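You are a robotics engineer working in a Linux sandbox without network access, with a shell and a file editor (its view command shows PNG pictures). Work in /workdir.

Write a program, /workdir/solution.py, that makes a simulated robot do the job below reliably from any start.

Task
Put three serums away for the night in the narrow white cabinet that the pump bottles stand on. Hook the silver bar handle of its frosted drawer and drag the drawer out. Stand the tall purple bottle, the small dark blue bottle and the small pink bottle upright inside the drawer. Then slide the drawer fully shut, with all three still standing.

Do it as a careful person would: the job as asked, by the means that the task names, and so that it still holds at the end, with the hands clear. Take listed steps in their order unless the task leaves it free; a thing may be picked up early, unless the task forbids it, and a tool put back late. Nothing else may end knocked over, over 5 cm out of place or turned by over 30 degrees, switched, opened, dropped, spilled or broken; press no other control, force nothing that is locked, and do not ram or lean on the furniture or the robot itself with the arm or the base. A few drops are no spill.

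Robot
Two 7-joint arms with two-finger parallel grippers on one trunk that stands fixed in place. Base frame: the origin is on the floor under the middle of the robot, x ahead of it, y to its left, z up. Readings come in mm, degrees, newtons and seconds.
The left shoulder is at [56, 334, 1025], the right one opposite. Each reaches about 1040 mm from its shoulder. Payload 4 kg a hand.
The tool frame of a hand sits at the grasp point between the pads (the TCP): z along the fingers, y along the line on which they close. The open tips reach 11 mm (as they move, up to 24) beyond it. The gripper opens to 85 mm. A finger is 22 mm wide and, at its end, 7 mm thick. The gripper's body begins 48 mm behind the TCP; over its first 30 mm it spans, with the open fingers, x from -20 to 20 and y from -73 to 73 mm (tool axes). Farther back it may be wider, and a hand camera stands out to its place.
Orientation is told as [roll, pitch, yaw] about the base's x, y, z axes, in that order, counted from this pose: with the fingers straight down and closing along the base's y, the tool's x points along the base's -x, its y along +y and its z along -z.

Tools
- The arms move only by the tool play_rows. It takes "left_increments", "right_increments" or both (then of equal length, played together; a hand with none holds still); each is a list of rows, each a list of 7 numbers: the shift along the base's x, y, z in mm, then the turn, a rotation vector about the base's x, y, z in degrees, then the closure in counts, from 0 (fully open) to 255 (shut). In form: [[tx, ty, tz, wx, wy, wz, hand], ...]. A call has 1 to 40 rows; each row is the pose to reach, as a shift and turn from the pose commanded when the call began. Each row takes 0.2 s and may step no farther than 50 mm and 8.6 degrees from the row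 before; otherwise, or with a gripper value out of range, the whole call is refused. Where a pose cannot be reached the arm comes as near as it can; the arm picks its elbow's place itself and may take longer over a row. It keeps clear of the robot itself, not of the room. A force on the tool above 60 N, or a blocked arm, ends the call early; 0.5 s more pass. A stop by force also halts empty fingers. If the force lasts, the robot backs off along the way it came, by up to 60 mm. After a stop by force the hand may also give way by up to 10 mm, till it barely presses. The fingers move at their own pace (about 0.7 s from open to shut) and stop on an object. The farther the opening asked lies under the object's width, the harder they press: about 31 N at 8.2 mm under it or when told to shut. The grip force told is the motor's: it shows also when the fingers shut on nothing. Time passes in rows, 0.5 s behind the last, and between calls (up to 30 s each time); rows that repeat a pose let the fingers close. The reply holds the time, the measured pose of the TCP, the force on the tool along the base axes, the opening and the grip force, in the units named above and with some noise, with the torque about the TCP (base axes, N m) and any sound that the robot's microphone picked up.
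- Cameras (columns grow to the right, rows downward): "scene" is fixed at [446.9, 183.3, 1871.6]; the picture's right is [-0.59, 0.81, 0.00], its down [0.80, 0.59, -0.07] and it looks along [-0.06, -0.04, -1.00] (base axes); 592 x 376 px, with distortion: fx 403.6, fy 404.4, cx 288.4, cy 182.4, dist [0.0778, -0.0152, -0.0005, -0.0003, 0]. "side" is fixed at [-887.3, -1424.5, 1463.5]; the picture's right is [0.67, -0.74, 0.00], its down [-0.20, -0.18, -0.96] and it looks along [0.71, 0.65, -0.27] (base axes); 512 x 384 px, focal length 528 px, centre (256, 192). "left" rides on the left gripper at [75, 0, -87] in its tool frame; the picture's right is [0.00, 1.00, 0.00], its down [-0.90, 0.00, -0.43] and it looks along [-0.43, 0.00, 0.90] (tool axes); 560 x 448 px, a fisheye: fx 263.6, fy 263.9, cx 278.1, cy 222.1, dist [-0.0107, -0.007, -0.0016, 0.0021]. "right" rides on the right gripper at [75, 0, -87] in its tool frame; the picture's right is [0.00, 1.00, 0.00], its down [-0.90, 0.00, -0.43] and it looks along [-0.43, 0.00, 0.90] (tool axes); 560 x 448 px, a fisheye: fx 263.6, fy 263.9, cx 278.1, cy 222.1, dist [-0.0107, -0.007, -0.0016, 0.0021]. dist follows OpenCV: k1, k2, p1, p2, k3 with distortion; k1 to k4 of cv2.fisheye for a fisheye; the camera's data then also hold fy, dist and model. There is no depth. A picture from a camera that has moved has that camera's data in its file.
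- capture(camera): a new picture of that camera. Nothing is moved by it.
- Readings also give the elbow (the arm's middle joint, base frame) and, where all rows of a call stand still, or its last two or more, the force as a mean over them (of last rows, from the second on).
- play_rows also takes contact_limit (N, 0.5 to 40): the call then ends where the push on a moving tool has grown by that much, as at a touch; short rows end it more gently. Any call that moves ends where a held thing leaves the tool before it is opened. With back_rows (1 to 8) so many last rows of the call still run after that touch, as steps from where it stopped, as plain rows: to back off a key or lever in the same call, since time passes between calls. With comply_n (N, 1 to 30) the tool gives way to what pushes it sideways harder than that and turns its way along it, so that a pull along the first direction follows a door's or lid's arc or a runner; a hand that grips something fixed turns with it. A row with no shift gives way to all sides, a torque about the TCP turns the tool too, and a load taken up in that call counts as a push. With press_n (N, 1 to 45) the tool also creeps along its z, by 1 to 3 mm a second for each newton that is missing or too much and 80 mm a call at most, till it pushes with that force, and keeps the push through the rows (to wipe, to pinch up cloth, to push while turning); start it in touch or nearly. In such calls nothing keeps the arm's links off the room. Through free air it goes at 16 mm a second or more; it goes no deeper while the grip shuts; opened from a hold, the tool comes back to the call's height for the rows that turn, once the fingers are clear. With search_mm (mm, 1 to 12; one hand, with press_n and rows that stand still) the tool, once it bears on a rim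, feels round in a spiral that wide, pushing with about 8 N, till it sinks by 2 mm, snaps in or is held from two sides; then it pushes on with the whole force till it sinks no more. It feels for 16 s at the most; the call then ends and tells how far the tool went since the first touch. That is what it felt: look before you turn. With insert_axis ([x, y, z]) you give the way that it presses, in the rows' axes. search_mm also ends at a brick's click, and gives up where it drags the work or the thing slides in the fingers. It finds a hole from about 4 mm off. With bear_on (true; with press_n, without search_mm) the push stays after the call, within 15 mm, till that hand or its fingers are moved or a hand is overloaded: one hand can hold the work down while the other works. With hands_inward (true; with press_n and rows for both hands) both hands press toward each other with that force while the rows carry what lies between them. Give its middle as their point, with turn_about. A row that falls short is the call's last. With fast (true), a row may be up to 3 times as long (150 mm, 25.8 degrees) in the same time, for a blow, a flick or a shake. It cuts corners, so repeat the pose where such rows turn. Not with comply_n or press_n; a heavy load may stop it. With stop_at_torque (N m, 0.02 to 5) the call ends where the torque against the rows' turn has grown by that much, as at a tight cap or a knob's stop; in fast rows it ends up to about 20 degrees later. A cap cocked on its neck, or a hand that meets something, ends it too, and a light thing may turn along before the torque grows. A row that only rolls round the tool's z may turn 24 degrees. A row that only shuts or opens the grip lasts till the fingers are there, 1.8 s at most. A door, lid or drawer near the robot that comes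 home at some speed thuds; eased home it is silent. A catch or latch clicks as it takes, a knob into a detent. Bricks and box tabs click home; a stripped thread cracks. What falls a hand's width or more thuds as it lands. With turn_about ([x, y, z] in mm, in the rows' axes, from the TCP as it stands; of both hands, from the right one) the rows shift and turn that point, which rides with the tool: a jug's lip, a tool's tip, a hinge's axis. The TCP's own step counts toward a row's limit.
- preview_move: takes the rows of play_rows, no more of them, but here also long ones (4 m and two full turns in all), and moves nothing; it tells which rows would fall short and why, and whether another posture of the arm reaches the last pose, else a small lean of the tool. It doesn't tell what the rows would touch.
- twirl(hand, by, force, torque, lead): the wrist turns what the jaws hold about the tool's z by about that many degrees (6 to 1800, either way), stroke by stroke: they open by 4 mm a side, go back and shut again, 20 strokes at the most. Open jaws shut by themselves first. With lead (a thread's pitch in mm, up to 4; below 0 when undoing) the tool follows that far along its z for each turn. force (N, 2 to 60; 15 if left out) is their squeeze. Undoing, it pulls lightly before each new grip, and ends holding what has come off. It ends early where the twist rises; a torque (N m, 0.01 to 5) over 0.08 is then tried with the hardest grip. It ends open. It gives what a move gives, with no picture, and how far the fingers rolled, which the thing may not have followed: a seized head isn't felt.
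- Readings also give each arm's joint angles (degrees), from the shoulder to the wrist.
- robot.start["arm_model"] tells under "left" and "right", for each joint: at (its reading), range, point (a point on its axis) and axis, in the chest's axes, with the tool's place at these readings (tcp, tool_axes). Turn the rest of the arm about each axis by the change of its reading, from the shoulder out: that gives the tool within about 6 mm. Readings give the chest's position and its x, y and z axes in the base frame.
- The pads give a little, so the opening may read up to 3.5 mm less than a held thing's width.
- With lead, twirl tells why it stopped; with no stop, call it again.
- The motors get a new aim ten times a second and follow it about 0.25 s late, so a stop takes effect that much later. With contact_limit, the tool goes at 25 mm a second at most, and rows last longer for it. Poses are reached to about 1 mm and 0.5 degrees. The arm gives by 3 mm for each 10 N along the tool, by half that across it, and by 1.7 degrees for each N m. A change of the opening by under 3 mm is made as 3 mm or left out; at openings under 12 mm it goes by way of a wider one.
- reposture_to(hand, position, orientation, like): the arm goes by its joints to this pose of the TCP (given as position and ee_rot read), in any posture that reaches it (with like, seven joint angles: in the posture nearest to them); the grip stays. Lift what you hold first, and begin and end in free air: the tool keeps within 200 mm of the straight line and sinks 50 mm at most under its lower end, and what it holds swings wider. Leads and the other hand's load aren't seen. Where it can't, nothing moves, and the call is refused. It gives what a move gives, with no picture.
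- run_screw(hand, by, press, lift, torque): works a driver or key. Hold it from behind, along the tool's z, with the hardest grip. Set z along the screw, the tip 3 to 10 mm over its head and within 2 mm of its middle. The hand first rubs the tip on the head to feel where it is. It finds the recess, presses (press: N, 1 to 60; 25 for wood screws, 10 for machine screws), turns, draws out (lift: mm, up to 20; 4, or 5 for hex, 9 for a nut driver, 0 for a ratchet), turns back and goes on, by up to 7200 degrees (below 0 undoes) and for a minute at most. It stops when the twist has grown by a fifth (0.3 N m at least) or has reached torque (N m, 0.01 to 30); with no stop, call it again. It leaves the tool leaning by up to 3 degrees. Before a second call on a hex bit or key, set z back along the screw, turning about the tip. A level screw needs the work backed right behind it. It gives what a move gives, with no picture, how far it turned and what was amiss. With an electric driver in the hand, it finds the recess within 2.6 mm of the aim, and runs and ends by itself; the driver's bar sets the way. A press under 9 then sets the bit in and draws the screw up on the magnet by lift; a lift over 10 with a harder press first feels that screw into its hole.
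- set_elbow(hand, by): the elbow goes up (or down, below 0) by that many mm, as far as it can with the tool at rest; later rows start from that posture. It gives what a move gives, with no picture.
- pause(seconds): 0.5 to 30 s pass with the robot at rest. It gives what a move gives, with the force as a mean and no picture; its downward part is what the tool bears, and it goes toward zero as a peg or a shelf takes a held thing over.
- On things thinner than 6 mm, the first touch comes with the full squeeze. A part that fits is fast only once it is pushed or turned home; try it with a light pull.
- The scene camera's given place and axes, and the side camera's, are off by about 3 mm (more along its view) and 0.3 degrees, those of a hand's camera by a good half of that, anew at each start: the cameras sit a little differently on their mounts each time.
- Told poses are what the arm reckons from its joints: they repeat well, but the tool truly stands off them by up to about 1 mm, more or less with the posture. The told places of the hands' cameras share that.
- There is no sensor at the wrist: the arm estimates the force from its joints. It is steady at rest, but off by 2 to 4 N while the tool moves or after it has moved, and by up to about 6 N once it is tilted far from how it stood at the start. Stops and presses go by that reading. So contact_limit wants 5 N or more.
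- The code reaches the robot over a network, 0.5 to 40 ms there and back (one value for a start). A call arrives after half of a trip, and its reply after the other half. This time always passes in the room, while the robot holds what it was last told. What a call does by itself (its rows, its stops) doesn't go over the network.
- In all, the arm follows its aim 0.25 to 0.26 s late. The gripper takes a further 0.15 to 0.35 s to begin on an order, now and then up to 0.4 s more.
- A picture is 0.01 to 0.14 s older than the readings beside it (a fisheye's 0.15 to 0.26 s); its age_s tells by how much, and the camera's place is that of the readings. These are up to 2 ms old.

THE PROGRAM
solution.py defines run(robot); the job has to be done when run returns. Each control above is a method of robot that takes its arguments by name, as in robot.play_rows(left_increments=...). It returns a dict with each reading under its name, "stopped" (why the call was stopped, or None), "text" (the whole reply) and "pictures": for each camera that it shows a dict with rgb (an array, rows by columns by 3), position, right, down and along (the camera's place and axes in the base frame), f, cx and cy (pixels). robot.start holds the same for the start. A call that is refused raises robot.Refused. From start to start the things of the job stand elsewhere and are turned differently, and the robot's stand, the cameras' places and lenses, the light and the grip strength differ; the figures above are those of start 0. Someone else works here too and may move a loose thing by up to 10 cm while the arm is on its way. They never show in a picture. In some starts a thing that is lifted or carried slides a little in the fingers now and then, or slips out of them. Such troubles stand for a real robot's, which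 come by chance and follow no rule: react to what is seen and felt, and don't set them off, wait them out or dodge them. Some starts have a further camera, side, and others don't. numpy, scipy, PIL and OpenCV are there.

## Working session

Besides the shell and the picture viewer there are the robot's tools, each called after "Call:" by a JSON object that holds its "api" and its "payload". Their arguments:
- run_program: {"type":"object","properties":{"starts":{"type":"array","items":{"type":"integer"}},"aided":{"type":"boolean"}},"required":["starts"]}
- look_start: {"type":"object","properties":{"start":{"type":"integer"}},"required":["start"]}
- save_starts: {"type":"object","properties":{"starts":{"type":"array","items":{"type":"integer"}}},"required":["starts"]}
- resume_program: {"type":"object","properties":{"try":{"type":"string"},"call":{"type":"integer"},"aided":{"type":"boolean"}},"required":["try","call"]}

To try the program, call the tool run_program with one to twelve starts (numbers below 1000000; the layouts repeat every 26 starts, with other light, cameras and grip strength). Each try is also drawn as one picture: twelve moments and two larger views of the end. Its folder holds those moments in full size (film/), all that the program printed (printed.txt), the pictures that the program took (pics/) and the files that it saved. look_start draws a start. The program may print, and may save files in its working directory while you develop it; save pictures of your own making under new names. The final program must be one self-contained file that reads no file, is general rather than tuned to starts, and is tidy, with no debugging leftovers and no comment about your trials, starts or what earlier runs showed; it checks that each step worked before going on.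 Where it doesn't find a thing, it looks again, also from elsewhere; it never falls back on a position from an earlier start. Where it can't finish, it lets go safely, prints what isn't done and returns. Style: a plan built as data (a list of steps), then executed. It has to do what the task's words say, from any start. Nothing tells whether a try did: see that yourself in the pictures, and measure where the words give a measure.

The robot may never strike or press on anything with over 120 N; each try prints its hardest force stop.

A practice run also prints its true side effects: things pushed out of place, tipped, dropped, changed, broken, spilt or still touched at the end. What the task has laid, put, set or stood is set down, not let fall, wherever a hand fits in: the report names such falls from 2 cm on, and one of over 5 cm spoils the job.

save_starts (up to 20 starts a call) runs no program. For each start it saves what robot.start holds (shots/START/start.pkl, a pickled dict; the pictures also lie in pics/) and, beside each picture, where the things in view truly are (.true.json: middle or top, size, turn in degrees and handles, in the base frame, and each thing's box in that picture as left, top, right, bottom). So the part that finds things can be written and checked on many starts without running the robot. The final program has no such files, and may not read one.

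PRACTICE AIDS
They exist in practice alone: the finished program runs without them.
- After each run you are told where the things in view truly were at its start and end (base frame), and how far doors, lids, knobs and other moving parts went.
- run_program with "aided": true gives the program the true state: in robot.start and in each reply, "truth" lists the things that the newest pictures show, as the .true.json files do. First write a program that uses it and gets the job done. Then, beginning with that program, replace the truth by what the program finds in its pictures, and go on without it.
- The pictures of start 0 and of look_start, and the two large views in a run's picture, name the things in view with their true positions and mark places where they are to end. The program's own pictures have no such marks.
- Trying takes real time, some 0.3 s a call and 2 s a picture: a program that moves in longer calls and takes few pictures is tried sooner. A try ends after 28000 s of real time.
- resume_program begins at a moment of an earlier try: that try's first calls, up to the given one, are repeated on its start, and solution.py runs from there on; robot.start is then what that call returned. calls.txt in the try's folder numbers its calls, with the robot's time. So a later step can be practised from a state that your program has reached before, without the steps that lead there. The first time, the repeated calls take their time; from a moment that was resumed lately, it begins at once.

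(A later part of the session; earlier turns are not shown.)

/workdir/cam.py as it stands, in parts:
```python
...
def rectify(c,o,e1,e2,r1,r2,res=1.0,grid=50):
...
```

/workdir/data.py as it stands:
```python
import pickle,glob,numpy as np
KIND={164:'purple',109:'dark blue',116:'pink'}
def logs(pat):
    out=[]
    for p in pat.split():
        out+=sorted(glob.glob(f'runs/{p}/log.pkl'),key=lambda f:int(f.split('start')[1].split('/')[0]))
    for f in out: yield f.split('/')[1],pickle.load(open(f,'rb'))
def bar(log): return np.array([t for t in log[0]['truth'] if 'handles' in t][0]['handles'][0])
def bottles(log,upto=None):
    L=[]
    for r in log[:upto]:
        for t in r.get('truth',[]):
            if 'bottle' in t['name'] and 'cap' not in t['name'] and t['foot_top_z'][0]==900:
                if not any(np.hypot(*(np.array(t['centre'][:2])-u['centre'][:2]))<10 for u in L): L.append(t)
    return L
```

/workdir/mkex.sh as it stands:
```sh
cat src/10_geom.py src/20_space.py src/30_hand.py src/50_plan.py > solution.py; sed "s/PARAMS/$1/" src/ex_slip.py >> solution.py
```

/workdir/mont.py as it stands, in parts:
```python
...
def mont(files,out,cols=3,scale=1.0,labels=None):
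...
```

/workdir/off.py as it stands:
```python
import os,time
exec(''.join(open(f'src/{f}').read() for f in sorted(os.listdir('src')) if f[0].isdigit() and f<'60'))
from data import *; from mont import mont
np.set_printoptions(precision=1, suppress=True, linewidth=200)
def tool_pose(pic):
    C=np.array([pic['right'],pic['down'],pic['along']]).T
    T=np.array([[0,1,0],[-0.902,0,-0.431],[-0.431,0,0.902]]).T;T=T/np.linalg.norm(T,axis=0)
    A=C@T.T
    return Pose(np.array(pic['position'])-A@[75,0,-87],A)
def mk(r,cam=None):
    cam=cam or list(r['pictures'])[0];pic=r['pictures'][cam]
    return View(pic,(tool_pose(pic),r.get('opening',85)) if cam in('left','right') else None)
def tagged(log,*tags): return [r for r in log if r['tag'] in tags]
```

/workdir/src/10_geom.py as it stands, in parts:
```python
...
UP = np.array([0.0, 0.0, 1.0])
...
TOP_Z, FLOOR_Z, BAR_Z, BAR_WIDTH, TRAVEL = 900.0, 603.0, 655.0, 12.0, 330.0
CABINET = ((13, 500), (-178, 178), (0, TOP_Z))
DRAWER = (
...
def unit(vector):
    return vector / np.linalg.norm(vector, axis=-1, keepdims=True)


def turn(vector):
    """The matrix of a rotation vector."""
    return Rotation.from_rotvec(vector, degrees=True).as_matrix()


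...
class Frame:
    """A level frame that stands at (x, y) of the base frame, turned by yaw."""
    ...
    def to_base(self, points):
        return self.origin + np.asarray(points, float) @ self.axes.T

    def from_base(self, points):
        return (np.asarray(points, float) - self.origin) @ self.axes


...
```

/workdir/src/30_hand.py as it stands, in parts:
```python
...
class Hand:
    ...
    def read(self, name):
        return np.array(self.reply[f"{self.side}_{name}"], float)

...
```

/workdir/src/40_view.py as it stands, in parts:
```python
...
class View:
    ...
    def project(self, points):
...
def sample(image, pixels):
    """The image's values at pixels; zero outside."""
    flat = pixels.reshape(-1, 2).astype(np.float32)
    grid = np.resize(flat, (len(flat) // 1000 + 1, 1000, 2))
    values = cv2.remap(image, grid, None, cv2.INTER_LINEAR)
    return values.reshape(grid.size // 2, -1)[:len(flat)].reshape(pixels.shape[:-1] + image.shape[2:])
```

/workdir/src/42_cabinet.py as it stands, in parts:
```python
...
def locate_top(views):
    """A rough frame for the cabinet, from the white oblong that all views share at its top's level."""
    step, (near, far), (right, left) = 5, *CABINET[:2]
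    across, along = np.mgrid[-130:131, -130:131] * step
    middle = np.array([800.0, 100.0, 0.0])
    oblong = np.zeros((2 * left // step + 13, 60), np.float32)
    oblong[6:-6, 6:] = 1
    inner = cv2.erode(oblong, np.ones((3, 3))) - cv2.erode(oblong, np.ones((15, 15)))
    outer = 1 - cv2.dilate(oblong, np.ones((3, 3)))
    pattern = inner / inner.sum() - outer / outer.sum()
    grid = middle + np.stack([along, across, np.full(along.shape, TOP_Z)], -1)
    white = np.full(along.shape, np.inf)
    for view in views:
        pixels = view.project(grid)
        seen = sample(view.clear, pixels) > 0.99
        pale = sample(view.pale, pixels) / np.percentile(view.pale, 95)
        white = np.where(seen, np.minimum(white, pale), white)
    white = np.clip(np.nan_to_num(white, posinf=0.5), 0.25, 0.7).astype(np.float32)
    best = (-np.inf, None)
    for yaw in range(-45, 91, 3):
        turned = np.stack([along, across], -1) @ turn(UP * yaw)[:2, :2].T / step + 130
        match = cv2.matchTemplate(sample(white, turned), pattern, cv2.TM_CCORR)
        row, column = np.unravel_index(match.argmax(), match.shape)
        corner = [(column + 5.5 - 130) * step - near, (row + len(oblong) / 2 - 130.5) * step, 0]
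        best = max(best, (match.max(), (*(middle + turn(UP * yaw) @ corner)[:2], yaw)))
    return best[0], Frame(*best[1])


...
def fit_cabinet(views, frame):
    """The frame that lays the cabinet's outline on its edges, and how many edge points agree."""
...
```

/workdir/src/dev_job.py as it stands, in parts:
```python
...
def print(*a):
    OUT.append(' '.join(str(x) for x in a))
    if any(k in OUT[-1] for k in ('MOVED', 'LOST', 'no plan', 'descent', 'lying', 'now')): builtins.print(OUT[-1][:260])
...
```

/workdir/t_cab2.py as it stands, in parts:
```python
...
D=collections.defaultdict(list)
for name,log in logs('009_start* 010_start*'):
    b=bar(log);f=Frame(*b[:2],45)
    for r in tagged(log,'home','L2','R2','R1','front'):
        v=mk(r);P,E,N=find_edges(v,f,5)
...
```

View /workdir/tmp/m.png

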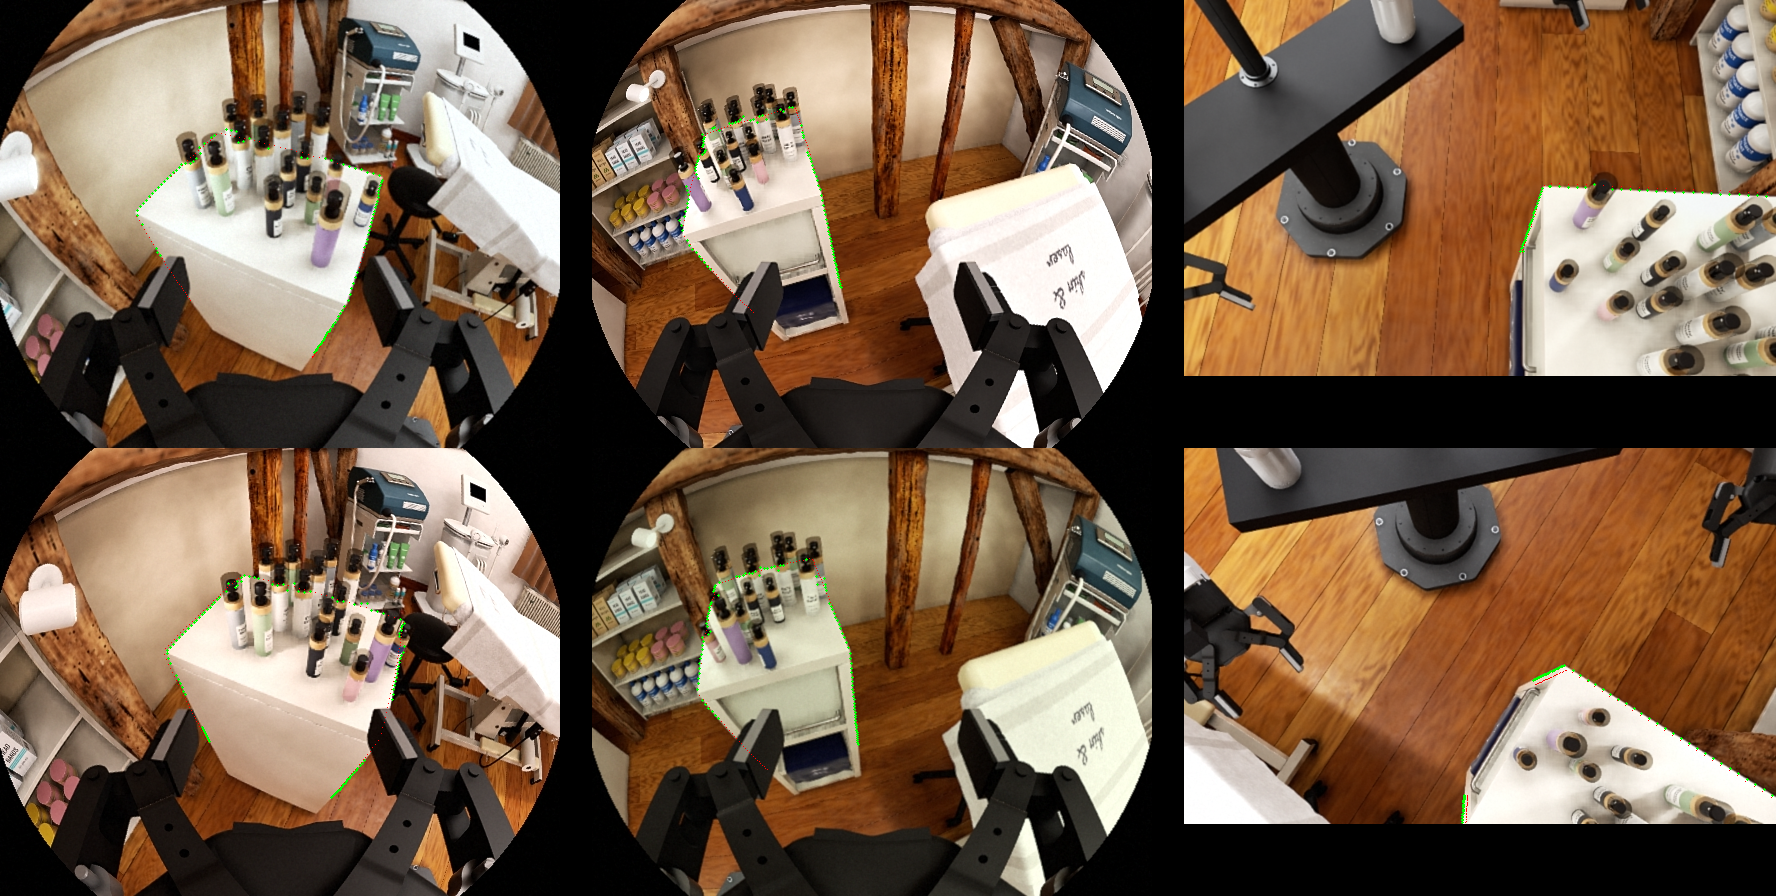

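```bash
cd /workdir; sed -i "s/logs('009_start\* 010_start\*')/logs('011_start* 012_start* 013_start*')/; s/'home','L2','R2','R1','front'/'home','L2','R2','R1','front','V1 0','V2 0'/" t_cab2.py; python t_cab2.py; python - <<'E'
from off import *
for name,log in logs('012_start6 013_start12'):
    for r in log[1:9]:
        p=list(r['pictures'].values())[0]; print(r['tag'],{k:v for k,v in p.items() if k in('age_s','position')}, list(r.keys()))
E
```

```text
('L2', 'left', ('*', -178, 900)) 14 -0.5 +- 2.3
('L2', 'left', ('*', 178, 900)) 14 -0.2 +- 2.9
('L2', 'left', (13, '*', 900)) 14 2.7 +- 1.9
('L2', 'left', (500, '*', 900)) 14 -2.5 +- 2.3
('R1', 'right', ('*', -178, 900)) 14 -2.2 +- 1.9
('R1', 'right', ('*', 178, 900)) 14 0.7 +- 1.6
('R1', 'right', (13, -178, '*')) 14 -1.8 +- 1.9
('R1', 'right', (500, '*', 900)) 14 1.2 +- 6.3
('R2', 'right', ('*', -178, 900)) 14 -2.2 +- 2.2
('R2', 'right', ('*', 178, 900)) 14 0.3 +- 1.7
('R2', 'right', (13, -178, '*')) 14 -0.3 +- 2.1
('R2', 'right', (500, '*', 900)) 14 -0.1 +- 2.7
('V1 0', 'left', ('*', -178, 900)) 12 0.4 +- 1.6
('V1 0', 'left', (13, -178, '*')) 12 9.5 +- 2.9
('V1 0', 'left', (500, '*', 900)) 12 -3.2 +- 2.3
('V1 0', 'left', (500, 178, '*')) 12 -2.8 +- 2.6
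('V2 0', 'left', ('*', -178, 900)) 12 -1.1 +- 2.0
('V2 0', 'left', ('*', 178, 900)) 12 -0.8 +- 2.7
('V2 0', 'left', (13, -178, '*')) 12 -0.3 +- 3.9
('V2 0', 'left', (500, '*', 900)) 12 -1.1 +- 2.7
('front', 'right', (13, -178, '*')) 26 0.1 +- 1.7
('front', 'right', (13, 178, '*')) 26 1.0 +- 1.5
('home', 'left', ('*', -178, 900)) 26 0.5 +- 2.4
('home', 'left', (13, '*', 900)) 26 2.8 +- 2.1
('home', 'left', (13, 178, '*')) 22 1.5 +- 1.8
('home', 'left', (500, '*', 900)) 26 -2.9 +- 2.3
('home', 'left', (500, 178, '*')) 23 -3.7 +- 3.9
('home', 'right', ('*', -178, 900)) 26 -2.3 +- 1.7
('home', 'right', ('*', 178, 900)) 26 1.0 +- 1.9
('home', 'right', (13, -178, '*')) 26 -2.2 +- 1.9
('home', 'right', (13, 178, '*')) 17 1.7 +- 1.7
('home', 'right', (500, '*', 900)) 26 0.3 +- 4.9
('home', 'scene', ('*', -178, 900)) 18 -0.4 +- 4.4
('home', 'scene', ('*', 178, 900)) 22 -1.4 +- 4.7
('home', 'scene', (13, -178, '*')) 20 2.5 +- 4.1
('home', 'scene', (13, 178, '*')) 18 2.4 +- 4.7
('home', 'scene', (500, '*', 900)) 6 -7.6 +- 7.1
home {'position': array([ 534.2,  395.5, 1304.3]), 'age_s': 0.238} ['stopped', 'text', 'taken', 'truth', 'pictures', 'tag', 'pose', 'opening', 'q']
home {'position': array([ 557.6, -289.4, 1304.8]), 'age_s': 0.168} ['stopped', 'text', 'taken', 'truth', 'pictures', 'tag', 'pose', 'opening', 'q']
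home {'position': array([ 763.3, -132.6, 1794.6]), 'age_s': 0.046} ['stopped', 'text', 'taken', 'truth', 'pictures', 'tag', 'pose', 'opening', 'q']
L2 {'position': array([ 661.7,  181.7, 1301.8]), 'age_s': 0.234} ['stopped', 'text', 'taken', 'truth', 'pictures', 'tag', 'pose', 'opening', 'q']
R2 {'position': array([ 595.6,  -12.2, 1237.9]), 'age_s': 0.178} ['stopped', 'text', 'taken', 'truth', 'pictures', 'tag', 'pose', 'opening', 'q']
R1 {'position': array([ 744.5, -184. , 1225.2]), 'age_s': 0.188} ['stopped', 'text', 'taken', 'truth', 'pictures', 'tag', 'pose', 'opening', 'q']
front {'position': array([628.1, -99.1, 849.1]), 'age_s': 0.166} ['stopped', 'text', 'taken', 'truth', 'pictures', 'tag', 'pose', 'opening', 'q']
hook {'position': array([745.9, -88.9, 767.9]), 'age_s': 0.167} ['stopped', 'text', 'taken', 'truth', 'pictures', 'tag', 'pose', 'opening', 'q']
home {'position': array([ 535.4,  398.7, 1304.5]), 'age_s': 0.227} ['stopped', 'text', 'taken', 'truth', 'pictures', 'tag', 'pose', 'opening', 'q']
home {'position': array([ 556.5, -290.6, 1305.1]), 'age_s': 0.238} ['stopped', 'text', 'taken', 'truth', 'pictures', 'tag', 'pose', 'opening', 'q']
home {'position': array([ 823.5, -108.1, 1770.9]), 'age_s': 0.097} ['stopped', 'text', 'taken', 'truth', 'pictures', 'tag', 'pose', 'opening', 'q']
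front {'position': array([627.5, -28.7, 850.2]), 'age_s': 0.234} ['stopped', 'text', 'taken', 'truth', 'pictures', 'tag', 'pose', 'opening', 'q']
hook {'position': array([745.2, -17.4, 767.8]), 'age_s': 0.235} ['stopped', 'text', 'taken', 'truth', 'pictures', 'tag', 'pose', 'opening', 'q']
pulled {'position': array([ 540.3, -219.9,  729.7]), 'age_s': 0.213} ['stopped', 'text', 'taken', 'truth', 'pictures', 'tag', 'pose', 'opening', 'q']
V1 0 {'position': array([ 573. ,  298. , 1247.4]), 'age_s': 0.217} ['stopped', 'text', 'taken', 'truth', 'pictures', 'tag', 'pose', 'opening', 'q']
V2 0 {'position': array([ 580.5,  126.6, 1211.3]), 'age_s': 0.22} ['stopped', 'text', 'taken', 'truth', 'pictures', 'tag', 'pose', 'opening', 'q']
```

```bash
cd /workdir; python - <<'E'
s=open('src/42_cabinet.py').read()
s=s.replace('''"""A rough frame for the cabinet, from the white oblong that all views share at its top's level."""''','''"""Rough frames for the cabinet, from white oblongs that all views share at its top's level."""''')
s=s.replace("""    best = (-np.inf, None)
    for yaw in range(-45, 91, 3):""","""    frames = []
    for yaw in range(-45, 91, 3):""")
s=s.replace("""        best = max(best, (match.max(), (*(middle + turn(UP * yaw) @ corner)[:2], yaw)))
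    return best[0], Frame(*best[1])""","""        frames.append(Frame(*(middle + turn(UP * yaw) @ corner)[:2], yaw))
    return frames""")
s=s.replace("step, (near, far), (right, left) = 5, *CABINET[:2]","step, near, half = 5, CABINET[0][0], CABINET[1][1]").replace("2 * left // step","2 * half // step")
open('src/42_cabinet.py','w').write(s)
s=open('src/10_geom.py').read()
s=s.replace("CABINET = ((13, 500)","CABINET = ((12, 498)")
open('src/10_geom.py','w').write(s)
E
cat > t_cab.py <<'E'
from off import *
E=[]
for name,log in logs('011_start* 012_start* 013_start* 009_start* 010_start*'):
    vs=[mk(r) for r in tagged(log,'home')];t=time.time()
    fits=sorted([fit_cabinet(vs,f) for f in locate_top(vs)],key=lambda x:-x[1]);b=bar(log);T=np.r_[b[:2],45]
    f2,n=fits[0];other=max(m for f,m in fits if np.abs(f.place-T).max()>30)
    more=[mk(r) for r in tagged(log,'R2','R1','L2','front')]
    f3,n3=fit_cabinet(vs[:2]+more,f2)
    e=lambda f:np.r_[((f.place-T)@turn([0,0,45]))[:2],f.place[2]-45]
    print(name,e(f2),n,other,e(f3),n3,'%.1fs'%(time.time()-t));E.append(e(f3))
print(np.mean(E[:14],0),np.std(E[:14],0))
E
python t_cab.py
```

```text
011_start0 [-4.3  1.5 -0.6] 181 88 [-2.1  0.5 -0.1] 329 1.7s
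011_start1 [-1.3 -1.2 -0.8] 228 97 [-1.4 -0.9 -0.4] 363 1.7s
012_start2 [-4.1  2.4 -0.3] 250 126 [-2.3  1.4 -0. ] 418 1.5s
012_start3 [-2.5  2.  -0.6] 254 160 [-3.3  0.2 -0.3] 401 1.6s
012_start4 [ 1.7 -0.5 -0.4] 273 142 [3.1 0.6 0.1] 403 1.7s
012_start5 [ 1.9  4.7 -0.4] 206 93 [ 1.2  4.6 -0.1] 383 1.5s
012_start6 [-2.5  4.2 -0.3] 302 162 [-2.4  3.4 -0.3] 397 1.6s
012_start7 [0.2 0.4 0.3] 288 121 [0.7 1.4 0.1] 410 1.5s
012_start8 [-0.1  2.8 -0.4] 241 144 [-1.   3.6 -0.5] 398 1.6s
012_start9 [-1.9 -1.6 -0.3] 270 146 [-1.7  0.4  0. ] 380 1.6s
012_start10 [-1.9  3.5 -0.4] 291 141 [-2.1  3.5 -0.2] 377 1.5s
012_start11 [-1.7 -1.  -0. ] 225 141 [-1.9  2.4 -0.4] 353 1.6s
012_start14 [-4.5  7.5 -0.2] 296 157 [-2.6  4.  -0.1] 415 1.6s
012_start15 [-0.2 -0.2 -0.2] 299 146 [ 0.2  0.8 -0.1] 381 1.7s
013_start12 [ 1.4  2.4 -0.3] 215 135 [ 1.2  3.1 -0.5] 203 1.6s
013_start13 [ 0.8  2.1 -0.2] 240 112 [1.4 0.3 0.2] 199 1.6s
013_start16 [-2.4  3.8 -1. ] 274 151 [-0.1  3.1 -0.1] 214 1.6s
013_start17 [-3.7  2.9 -0.6] 265 126 [0.1 2.3 0. ] 163 1.5s
013_start18 [-2.2  1.1 -0.3] 288 146 [ 0.7  2.6 -0.4] 210 1.6s
013_start19 [-3.7 -5.7  0.1] 227 143 [-2.2  2.8 -0.1] 192 1.6s
013_start20 [-4.4  1.7 -0.1] 188 91 [-0.9  1.8 -0.7] 185 1.6s
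013_start21 [-8.2  4.9 -0.5] 241 117 [-2.8  4.  -0.9] 216 1.7s
013_start22 [ 0.3  1.8 -0.2] 285 152 [-0.5  1.7  0. ] 218 1.6s
013_start23 [-2.2  0.2 -0.1] 257 112 [-1.8  0.4 -0.4] 236 1.6s
013_start24 [-2.9  1.2 -0.7] 252 139 [-1.9  1.1 -0.5] 232 1.6s
013_start25 [-3.7  5.2 -0.5] 255 129 [-0.2  5.  -0.6] 186 1.5s
009_start0 [-3.3  1.5 -0.7] 196 82 [-1.9  0.6 -0.3] 313 1.6s
009_start1 [-0.1 -1.9 -0.7] 233 93 [-0.8 -1.  -0.3] 373 1.6s
009_start2 [-3.5  0.5 -0. ] 261 148 [-2.2  0.5  0.1] 422 1.6s
009_start3 [-2.9 -0.2 -0.3] 247 164 [-3.2 -0.8 -0.1] 394 1.6s
009_start4 [ 1.   0.3 -0.5] 262 140 [3.2 0.4 0.1] 404 1.6s
009_start5 [ 1.   5.9 -0.9] 220 114 [ 0.9  4.6 -0. ] 376 1.7s
009_start6 [-3.2  3.9 -0.2] 297 178 [-2.3  1.7  0.1] 384 1.6s
009_start7 [1.1 1.  0. ] 308 140 [1.7 0.9 0.2] 423 1.8s
009_start8 [-1.6  2.7 -0.3] 247 168 [-0.8  2.2 -0.1] 386 1.6s
009_start9 [-3.1 -2.8  0.1] 277 167 [-1.9  0.4  0.1] 363 1.5s
009_start10 [-2.7  3.3 -0.2] 295 154 [-1.1  3.  -0. ] 360 1.6s
009_start11 [-0.9 -0.8 -0.2] 200 112 [ 1.4  1.8 -0.4] 327 1.6s
010_start12 [-0.9  2.5 -0.2] 184 113 [ 0.2  2.4 -0.5] 363 1.6s
010_start13 [ 1.1  3.  -0.3] 248 122 [ 0.9  2.1 -0.1] 340 1.6s
010_start14 [-4.5  7.1 -0.1] 298 164 [-3.7  5.9 -0.1] 374 1.7s
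010_start15 [-0.6 -0.4 -0.1] 302 146 [-0.2  1.1 -0.1] 391 1.6s
010_start16 [-2.1  1.7 -0. ] 251 134 [-0.1  2.4  0.1] 366 1.6s
010_start17 [-4.5  3.  -0.5] 283 152 [-2.1  2.7  0. ] 337 1.8s
010_start18 [-2.3  1.4 -0.3] 290 169 [-1.   2.2 -0.1] 343 1.9s
010_start19 [-4.3 -5.5  0.3] 283 134 [ 0.   0.3 -0.4] 339 1.6s
010_start20 [-2.2  2.4 -0.4] 189 102 [-1.5  1.9 -0. ] 360 1.8s
010_start21 [-7.   4.  -0.2] 254 130 [-4.6  2.3 -0.3] 366 1.8s
010_start22 [-0.8  1.3 -0.1] 287 162 [-1.5  1.4 -0. ] 427 1.6s
010_start24 [-2.3 -0.9 -0.3] 258 160 [-1.1 -0.8  0.1] 420 1.6s
[-1.1  1.9 -0.2] [1.7 1.6 0.2]
```

```bash
cd /workdir; cat > t_col.py <<'E'
from off import *
COL={'purple':((0.15,0.23,-0.25),(.06,.08,.25)),'dark blue':((-0.14,0.38,-0.85),(.09,.14,.35)),'pink':((0.15,0.01,-0.13),(.045,.055,.2)),'gold':((0.17,-0.33,-0.3),(.07,.09,.25))}
def tones(v,f):
    g=np.stack(np.meshgrid(np.arange(25,300,6),np.arange(-165,166,6),[900]),-1).reshape(-1,3)
    px=v.project(f.to_base(g));c=sample(v.rgb,px)[sample(v.clear,px)>.99]
    w=np.median(c[c.min(1)>=np.percentile(c.min(1),55)],0)
    l=np.log(ndimage.gaussian_filter(v.rgb,(.5,.5,0))/w+.08)
    return np.stack([l[...,0]-l[...,1],l[...,2]-l[...,1],l.mean(-1)],-1)
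if __name__=='__main__':
  ims=[]
  for name,log in logs('012_start6 010_start21'):
    f=Frame(*bar(log)[:2],45)
    for r in tagged(log,'L2','R2','R1'):
        v=mk(r);t=tones(v,f)
        P={k:np.exp(-.5*(((t-m)/s)**2).sum(-1)/1.5) for k,(m,s) in COL.items()}
        dark=np.clip((-0.8-t[...,2])/.6,0,1)*np.exp(-.5*(t[...,0]/.2)**2)
        o=P['purple'][...,None]*[255,0,200]+P['dark blue'][...,None]*[255,100,0]+P['pink'][...,None]*[100,100,255]+P['gold'][...,None]*[0,255,255]+dark[...,None]*[0,120,0]
        c=v.project(f.to_base([200,0,960])).astype(int);x=np.clip(c[0]-150,0,260);y=np.clip(c[1]-130,0,188)
        ims+=[v.rgb[y:y+260,x:x+300,::-1].astype(np.uint8),np.clip(o,0,255).astype(np.uint8)[y:y+260,x:x+300]]
  mont(ims,'tmp/m.png',4,1.6)
E
python t_col.py
```

```text
(no output)
```

View /workdir/tmp/m.png

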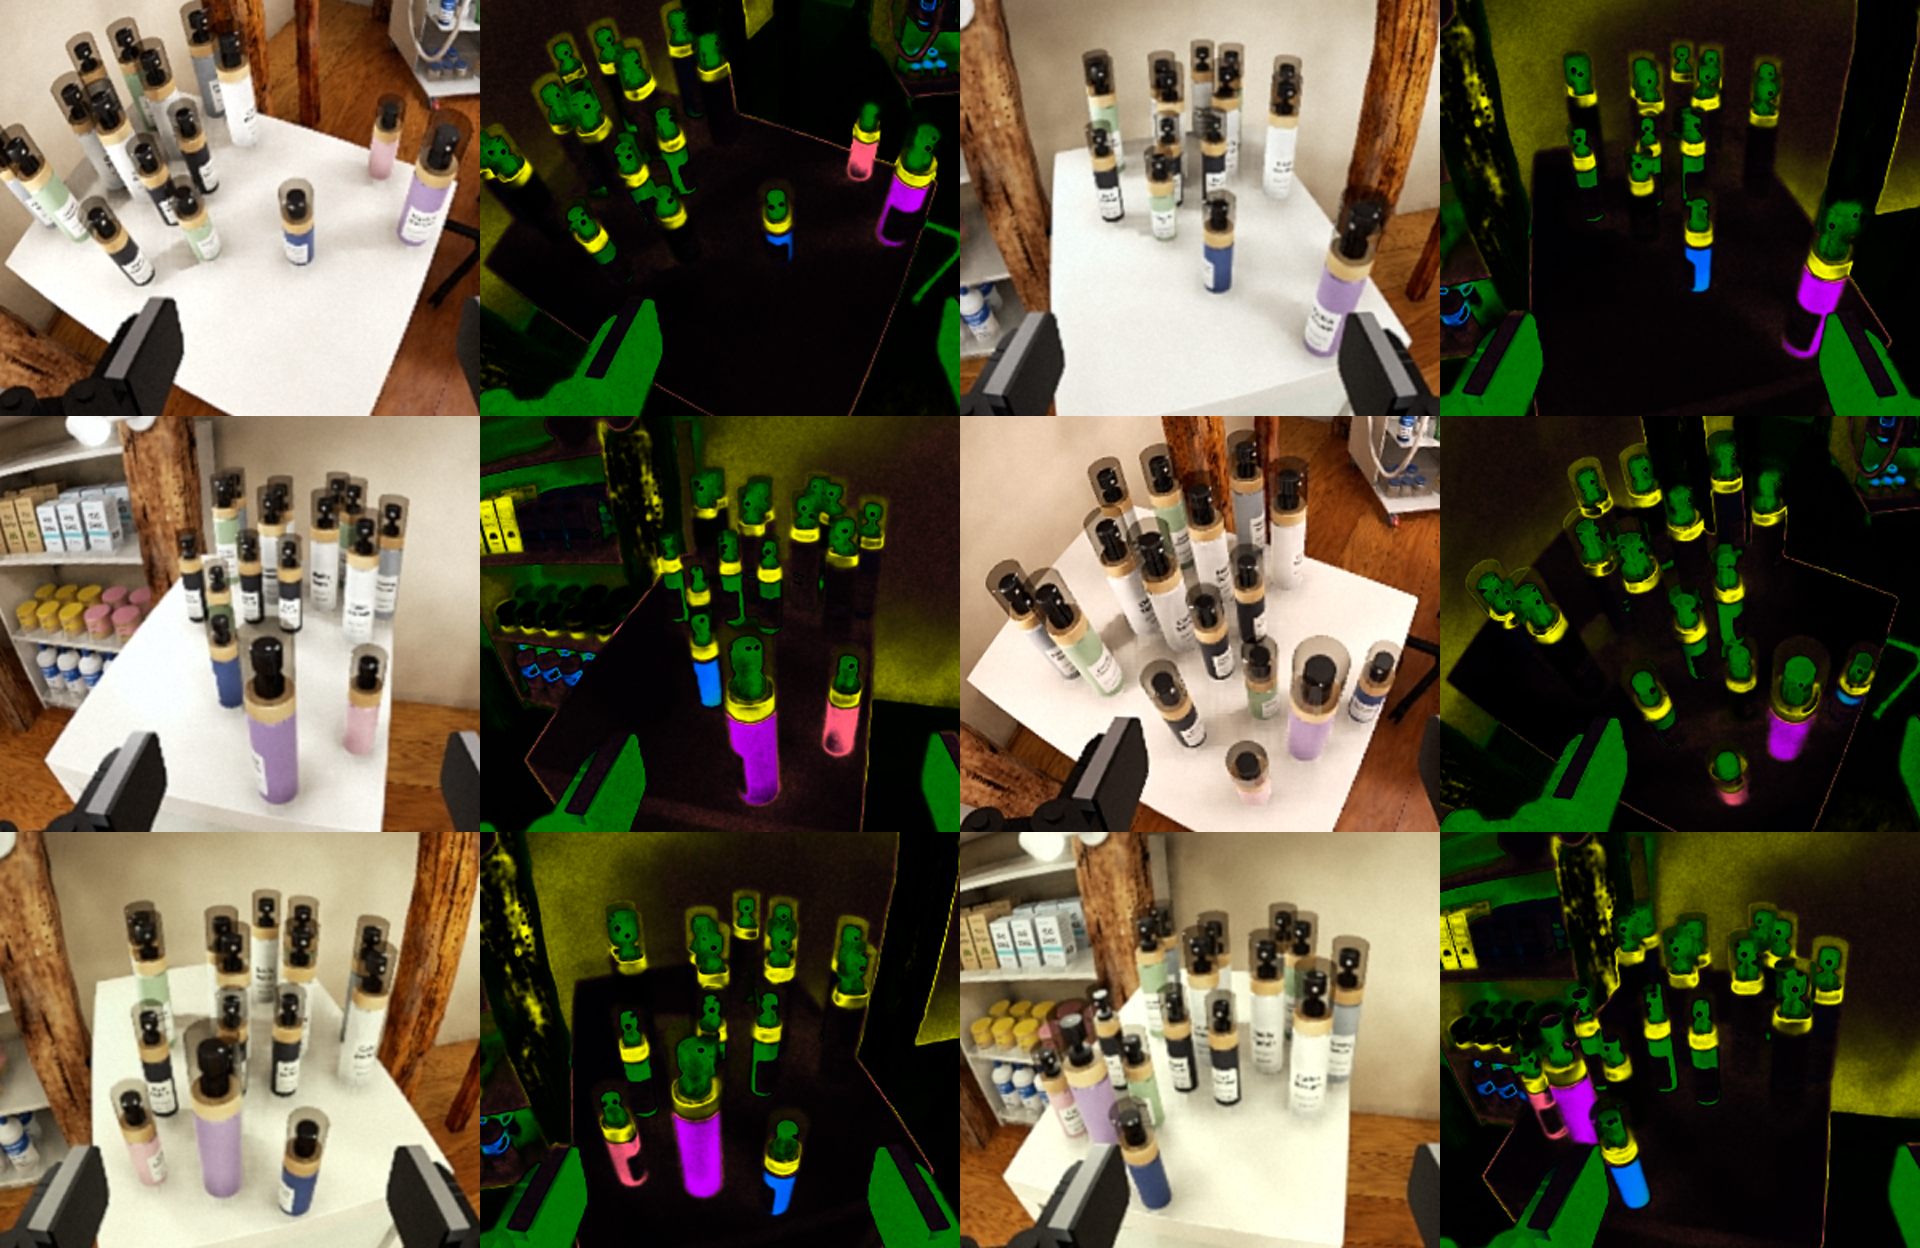

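```bash
cd /workdir; cat > t_prof.py <<'E'
from t_col import *
import collections
D=collections.defaultdict(list)
hs=np.arange(40,190)
for name,log in logs('011_start* 012_start*'):
    f=Frame(*bar(log)[:2],45);bs=bottles(log,8)
    for r in tagged(log,'L2','R2','R1','home')[:2]+tagged(log,'L2','R2','R1'):
        v=mk(r);t=tones(v,f);m,s=COL['gold'];gold=np.exp(-.5*(((t-m)/s)**2).sum(-1)/1.5).astype(np.float32)
        for b in bs:
            F=np.r_[b['centre'][:2],900];w=unit((v.position-F)*[1,1,0]);rad=b['size'][0]/2
            g=sample(gold,v.project(F+rad*w+hs[:,None]*UP));l=sample(t[...,2].astype(np.float32),v.project(F+hs[:,None]*UP))
            D[b['name'],b['size'][0],b['size'][2]].append((g,l,f.from_base(F)[:2]))
for k in sorted(D,key=lambda k:k[1:]):
    g=np.median([d[0] for d in D[k]],0);l=np.median([d[1] for d in D[k]],0);P=np.array([d[2] for d in D[k]])
    on=hs[g>g.max()/2];dk=hs[(l<-1.3)&(hs>on.min())]
    print(k,len(D[k])//5,'gold %.2f'%g.max(),on.min(),on.max(),'dark',dk.min() if len(dk) else None,dk.max() if len(dk) else None,'%.1f'%l.min(),'a',P[:,0].min().round(),P[:,0].max().round(),'b',P[:,1].min().round(),P[:,1].max().round())
E
python t_prof.py
```

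```text
('serum bottle', 30.0, 109.0) 14 gold 0.85 72 87 dark 78 111 -1.8 a 28.0 145.0 b -6.0 64.0
('serum bottle', 30.0, 116.0) 14 gold 0.85 71 86 dark 78 114 -1.8 a 30.0 152.0 b -155.0 112.0
('serum bottle', 30.0, 118.0) 14 gold 0.86 73 88 dark 81 114 -1.7 a 122.0 239.0 b 33.0 103.0
('serum bottle', 30.0, 126.0) 14 gold 0.88 83 99 dark 93 128 -1.7 a 175.0 293.0 b 93.0 163.0
('serum bottle', 30.0, 130.0) 14 gold 0.86 81 97 dark 91 125 -1.8 a 182.0 301.0 b 13.0 82.0
('serum bottle', 30.0, 132.0) 14 gold 0.80 81 97 dark 91 127 -1.9 a 171.0 288.0 b -42.0 28.0
('serum bottle', 37.0, 162.0) 7 gold 0.37 97 189 dark 120 166 -1.9 a 356.0 461.0 b 86.0 157.0
('serum bottle', 37.0, 164.0) 14 gold 0.56 115 129 dark 119 180 -2.0 a 40.0 141.0 b -117.0 158.0
('cleanser bottle', 37.0, 167.0) 14 gold 0.76 116 132 dark 125 176 -2.0 a 289.0 408.0 b 83.0 153.0
('serum bottle', 37.0, 172.0) 36 gold 0.58 112 127 dark 119 167 -2.1 a 168.0 359.0 b -161.0 66.0
('toner bottle', 37.0, 172.0) 18 gold 0.78 112 126 dark 119 167 -2.1 a 235.0 354.0 b -76.0 49.0
```

```bash
cd /workdir; python - <<'E'
from off import *
name,log=next(logs('012_start6'))
ims=[]
for i,n,sz in ((13,164,60),(10,164,60),(27,109,45),(24,109,45)):
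    r=log[i];v=mk(r);t=[t for t in r['truth'] if t['size'][2]==n and 'cap' not in t['name']][0]
    # side views of neighbours too
    c=v.project(np.array(t['centre'])+[0,0,20]).astype(int);w=110 if i in(13,27) else 70
    ims.append(cv2.resize(r['pictures']['left']['rgb'][c[1]-w:c[1]+w,c[0]-w:c[0]+w,::-1],(440,440),interpolation=cv2.INTER_CUBIC))
# rectified side views
import cam
for i,n in ((27,116),(6,164),(6,109),(6,116)):
    r=log[i];pic=list(r['pictures'].values())[0];t=[t for t in r['truth'] if t['size'][2]==n and 'cap' not in t['name']][0]
    F=np.r_[t['centre'][:2],900];w=unit((pic['position']-F)*[1,1,0]);u=np.cross(UP,w)
    ims.append(cam.rectify(pic,F,u,UP,(-55,55),(n+36,n-74),0.25,10))
mont(ims,'tmp/m.png',4,1)
E
```

```text
Traceback (most recent call last):
  File "<stdin>", line 5, in <module>
KeyError: 'size'
```

View /workdir/tmp/m.png

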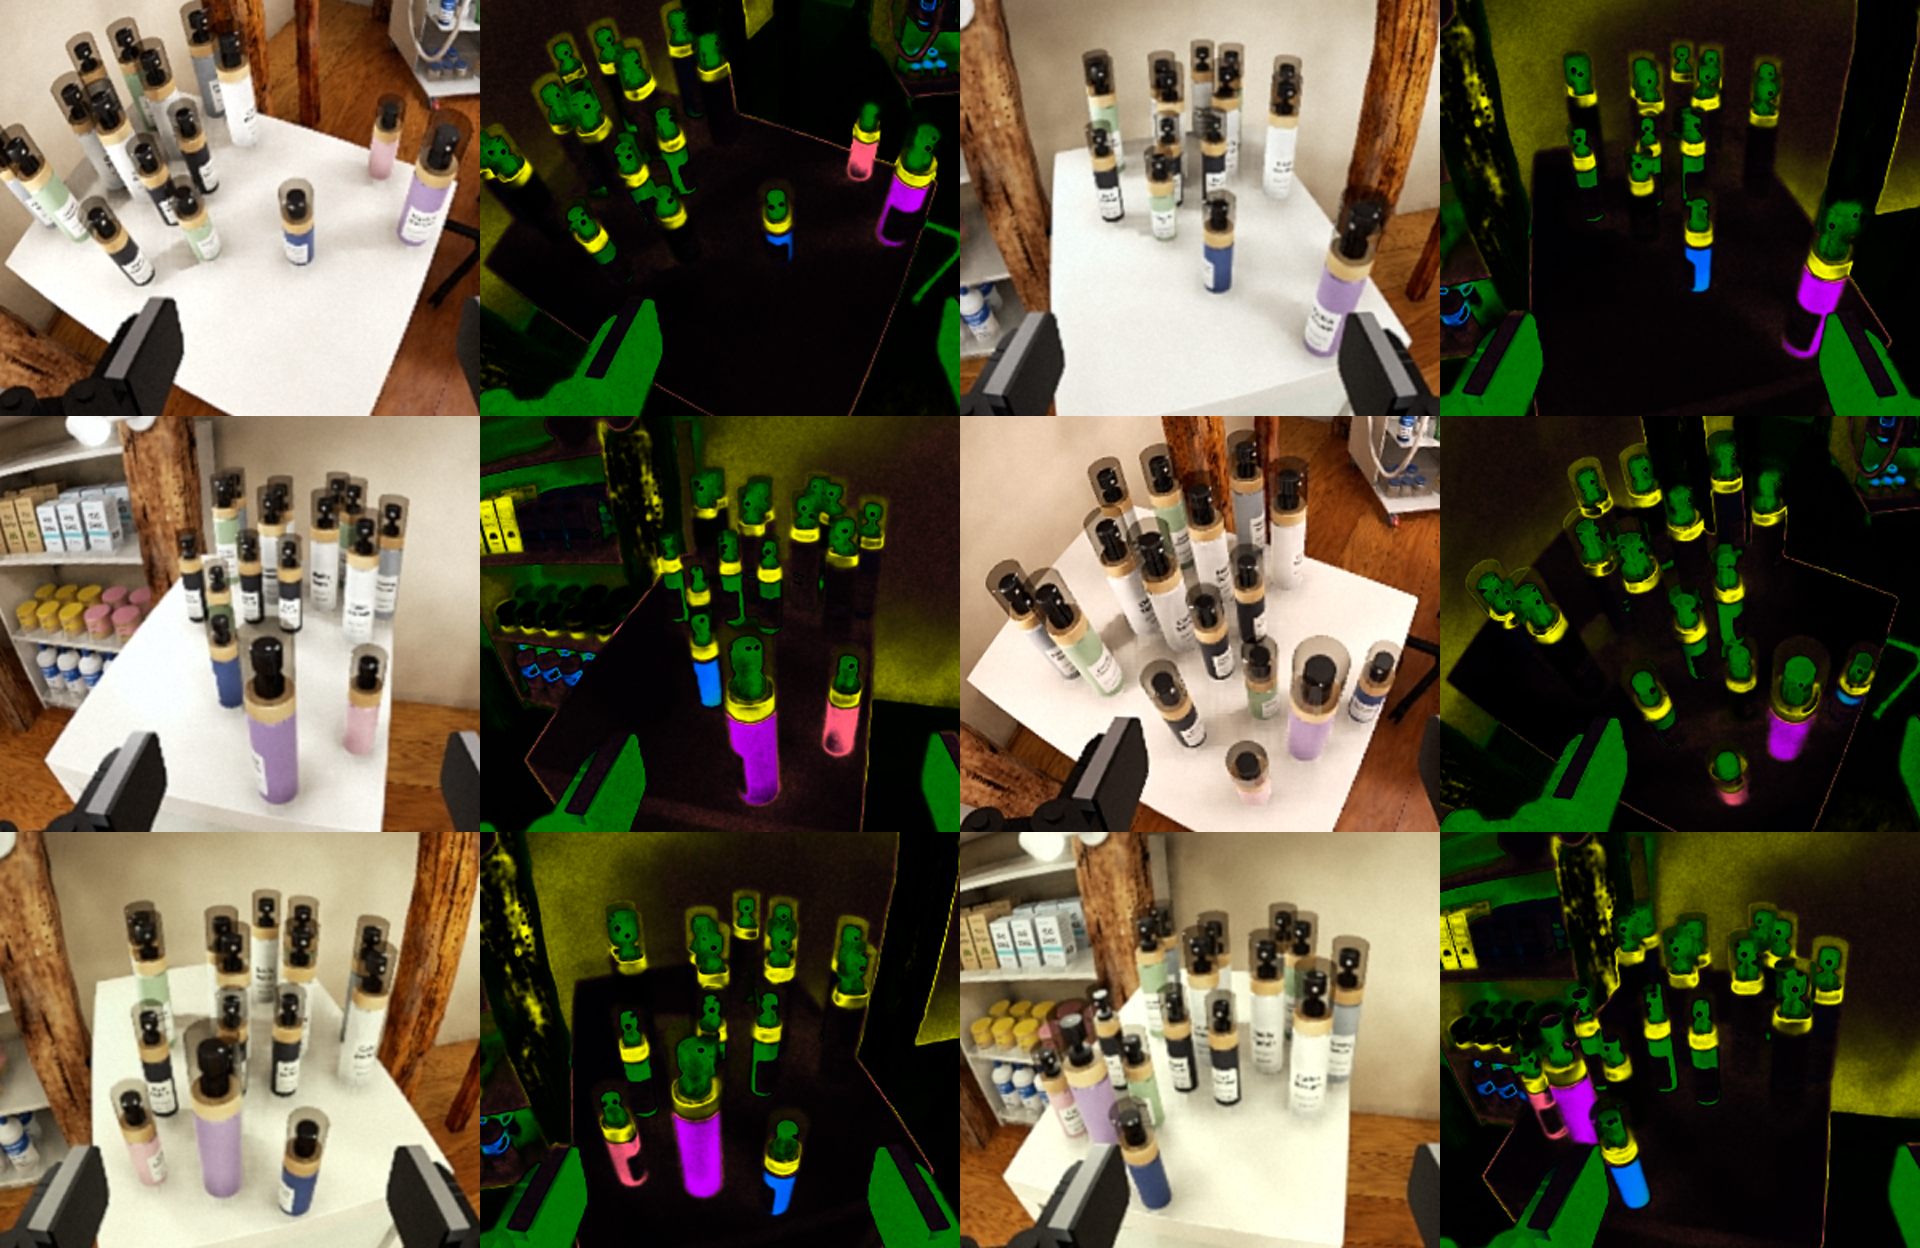

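```bash
cd /workdir; cat > t_rect.py <<'E'
from off import *
import cam
ims=[]
for n in (164,109,116):
    best=[]
    for name,log in logs('011_start* 012_start* 013_start*'):
        for r in log[1:]:
            for c,pic in r['pictures'].items():
                if c=='scene':continue
                for t in r['truth']:
                    if t.get('size',[0]*3)[2]==n and 'cap' not in t['name'] and t['foot_top_z'][0]==900 and t['tilt']==0:
                        F=np.r_[t['centre'][:2],900];d=F+[0,0,n-20]-pic['position'];el=np.degrees(np.arcsin(-unit(d)[2]))
                        px=mk(r).project(F+[0,0,n-20]) if el<36 else None
                        if el<36 and 100<px[0]<460 and 50<px[1]<240: best.append((np.linalg.norm(d),el,pic,F,name,r['tag']))
    best.sort(key=lambda x:x[0]);seen=set();k=0
    for d,el,pic,F,name,tag in best:
        if name in seen: continue
        seen.add(name);w=unit((pic['position']-F)*[1,1,0]);u=np.cross(UP,w);print(n,name,tag,round(d),round(el))
        # plane through the front of the bottle
        ims.append(cam.rectify(pic,F,u,UP,(-35,35),(n+32,n-78),0.25,10));k+=1
        if k==4:break
mont(ims,'tmp/m.png',6,1)
E
python t_rect.py
```

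```text
Traceback (most recent call last):
  File "/workdir/t_rect.py", line 11, in <module>
    if t.get('size',[0]*3)[2]==n and 'cap' not in t['name'] and t['foot_top_z'][0]==900 and t['tilt']==0:
       ~~~~~~~~~~~~~~~~~~~^^^
IndexError: list index out of range
```

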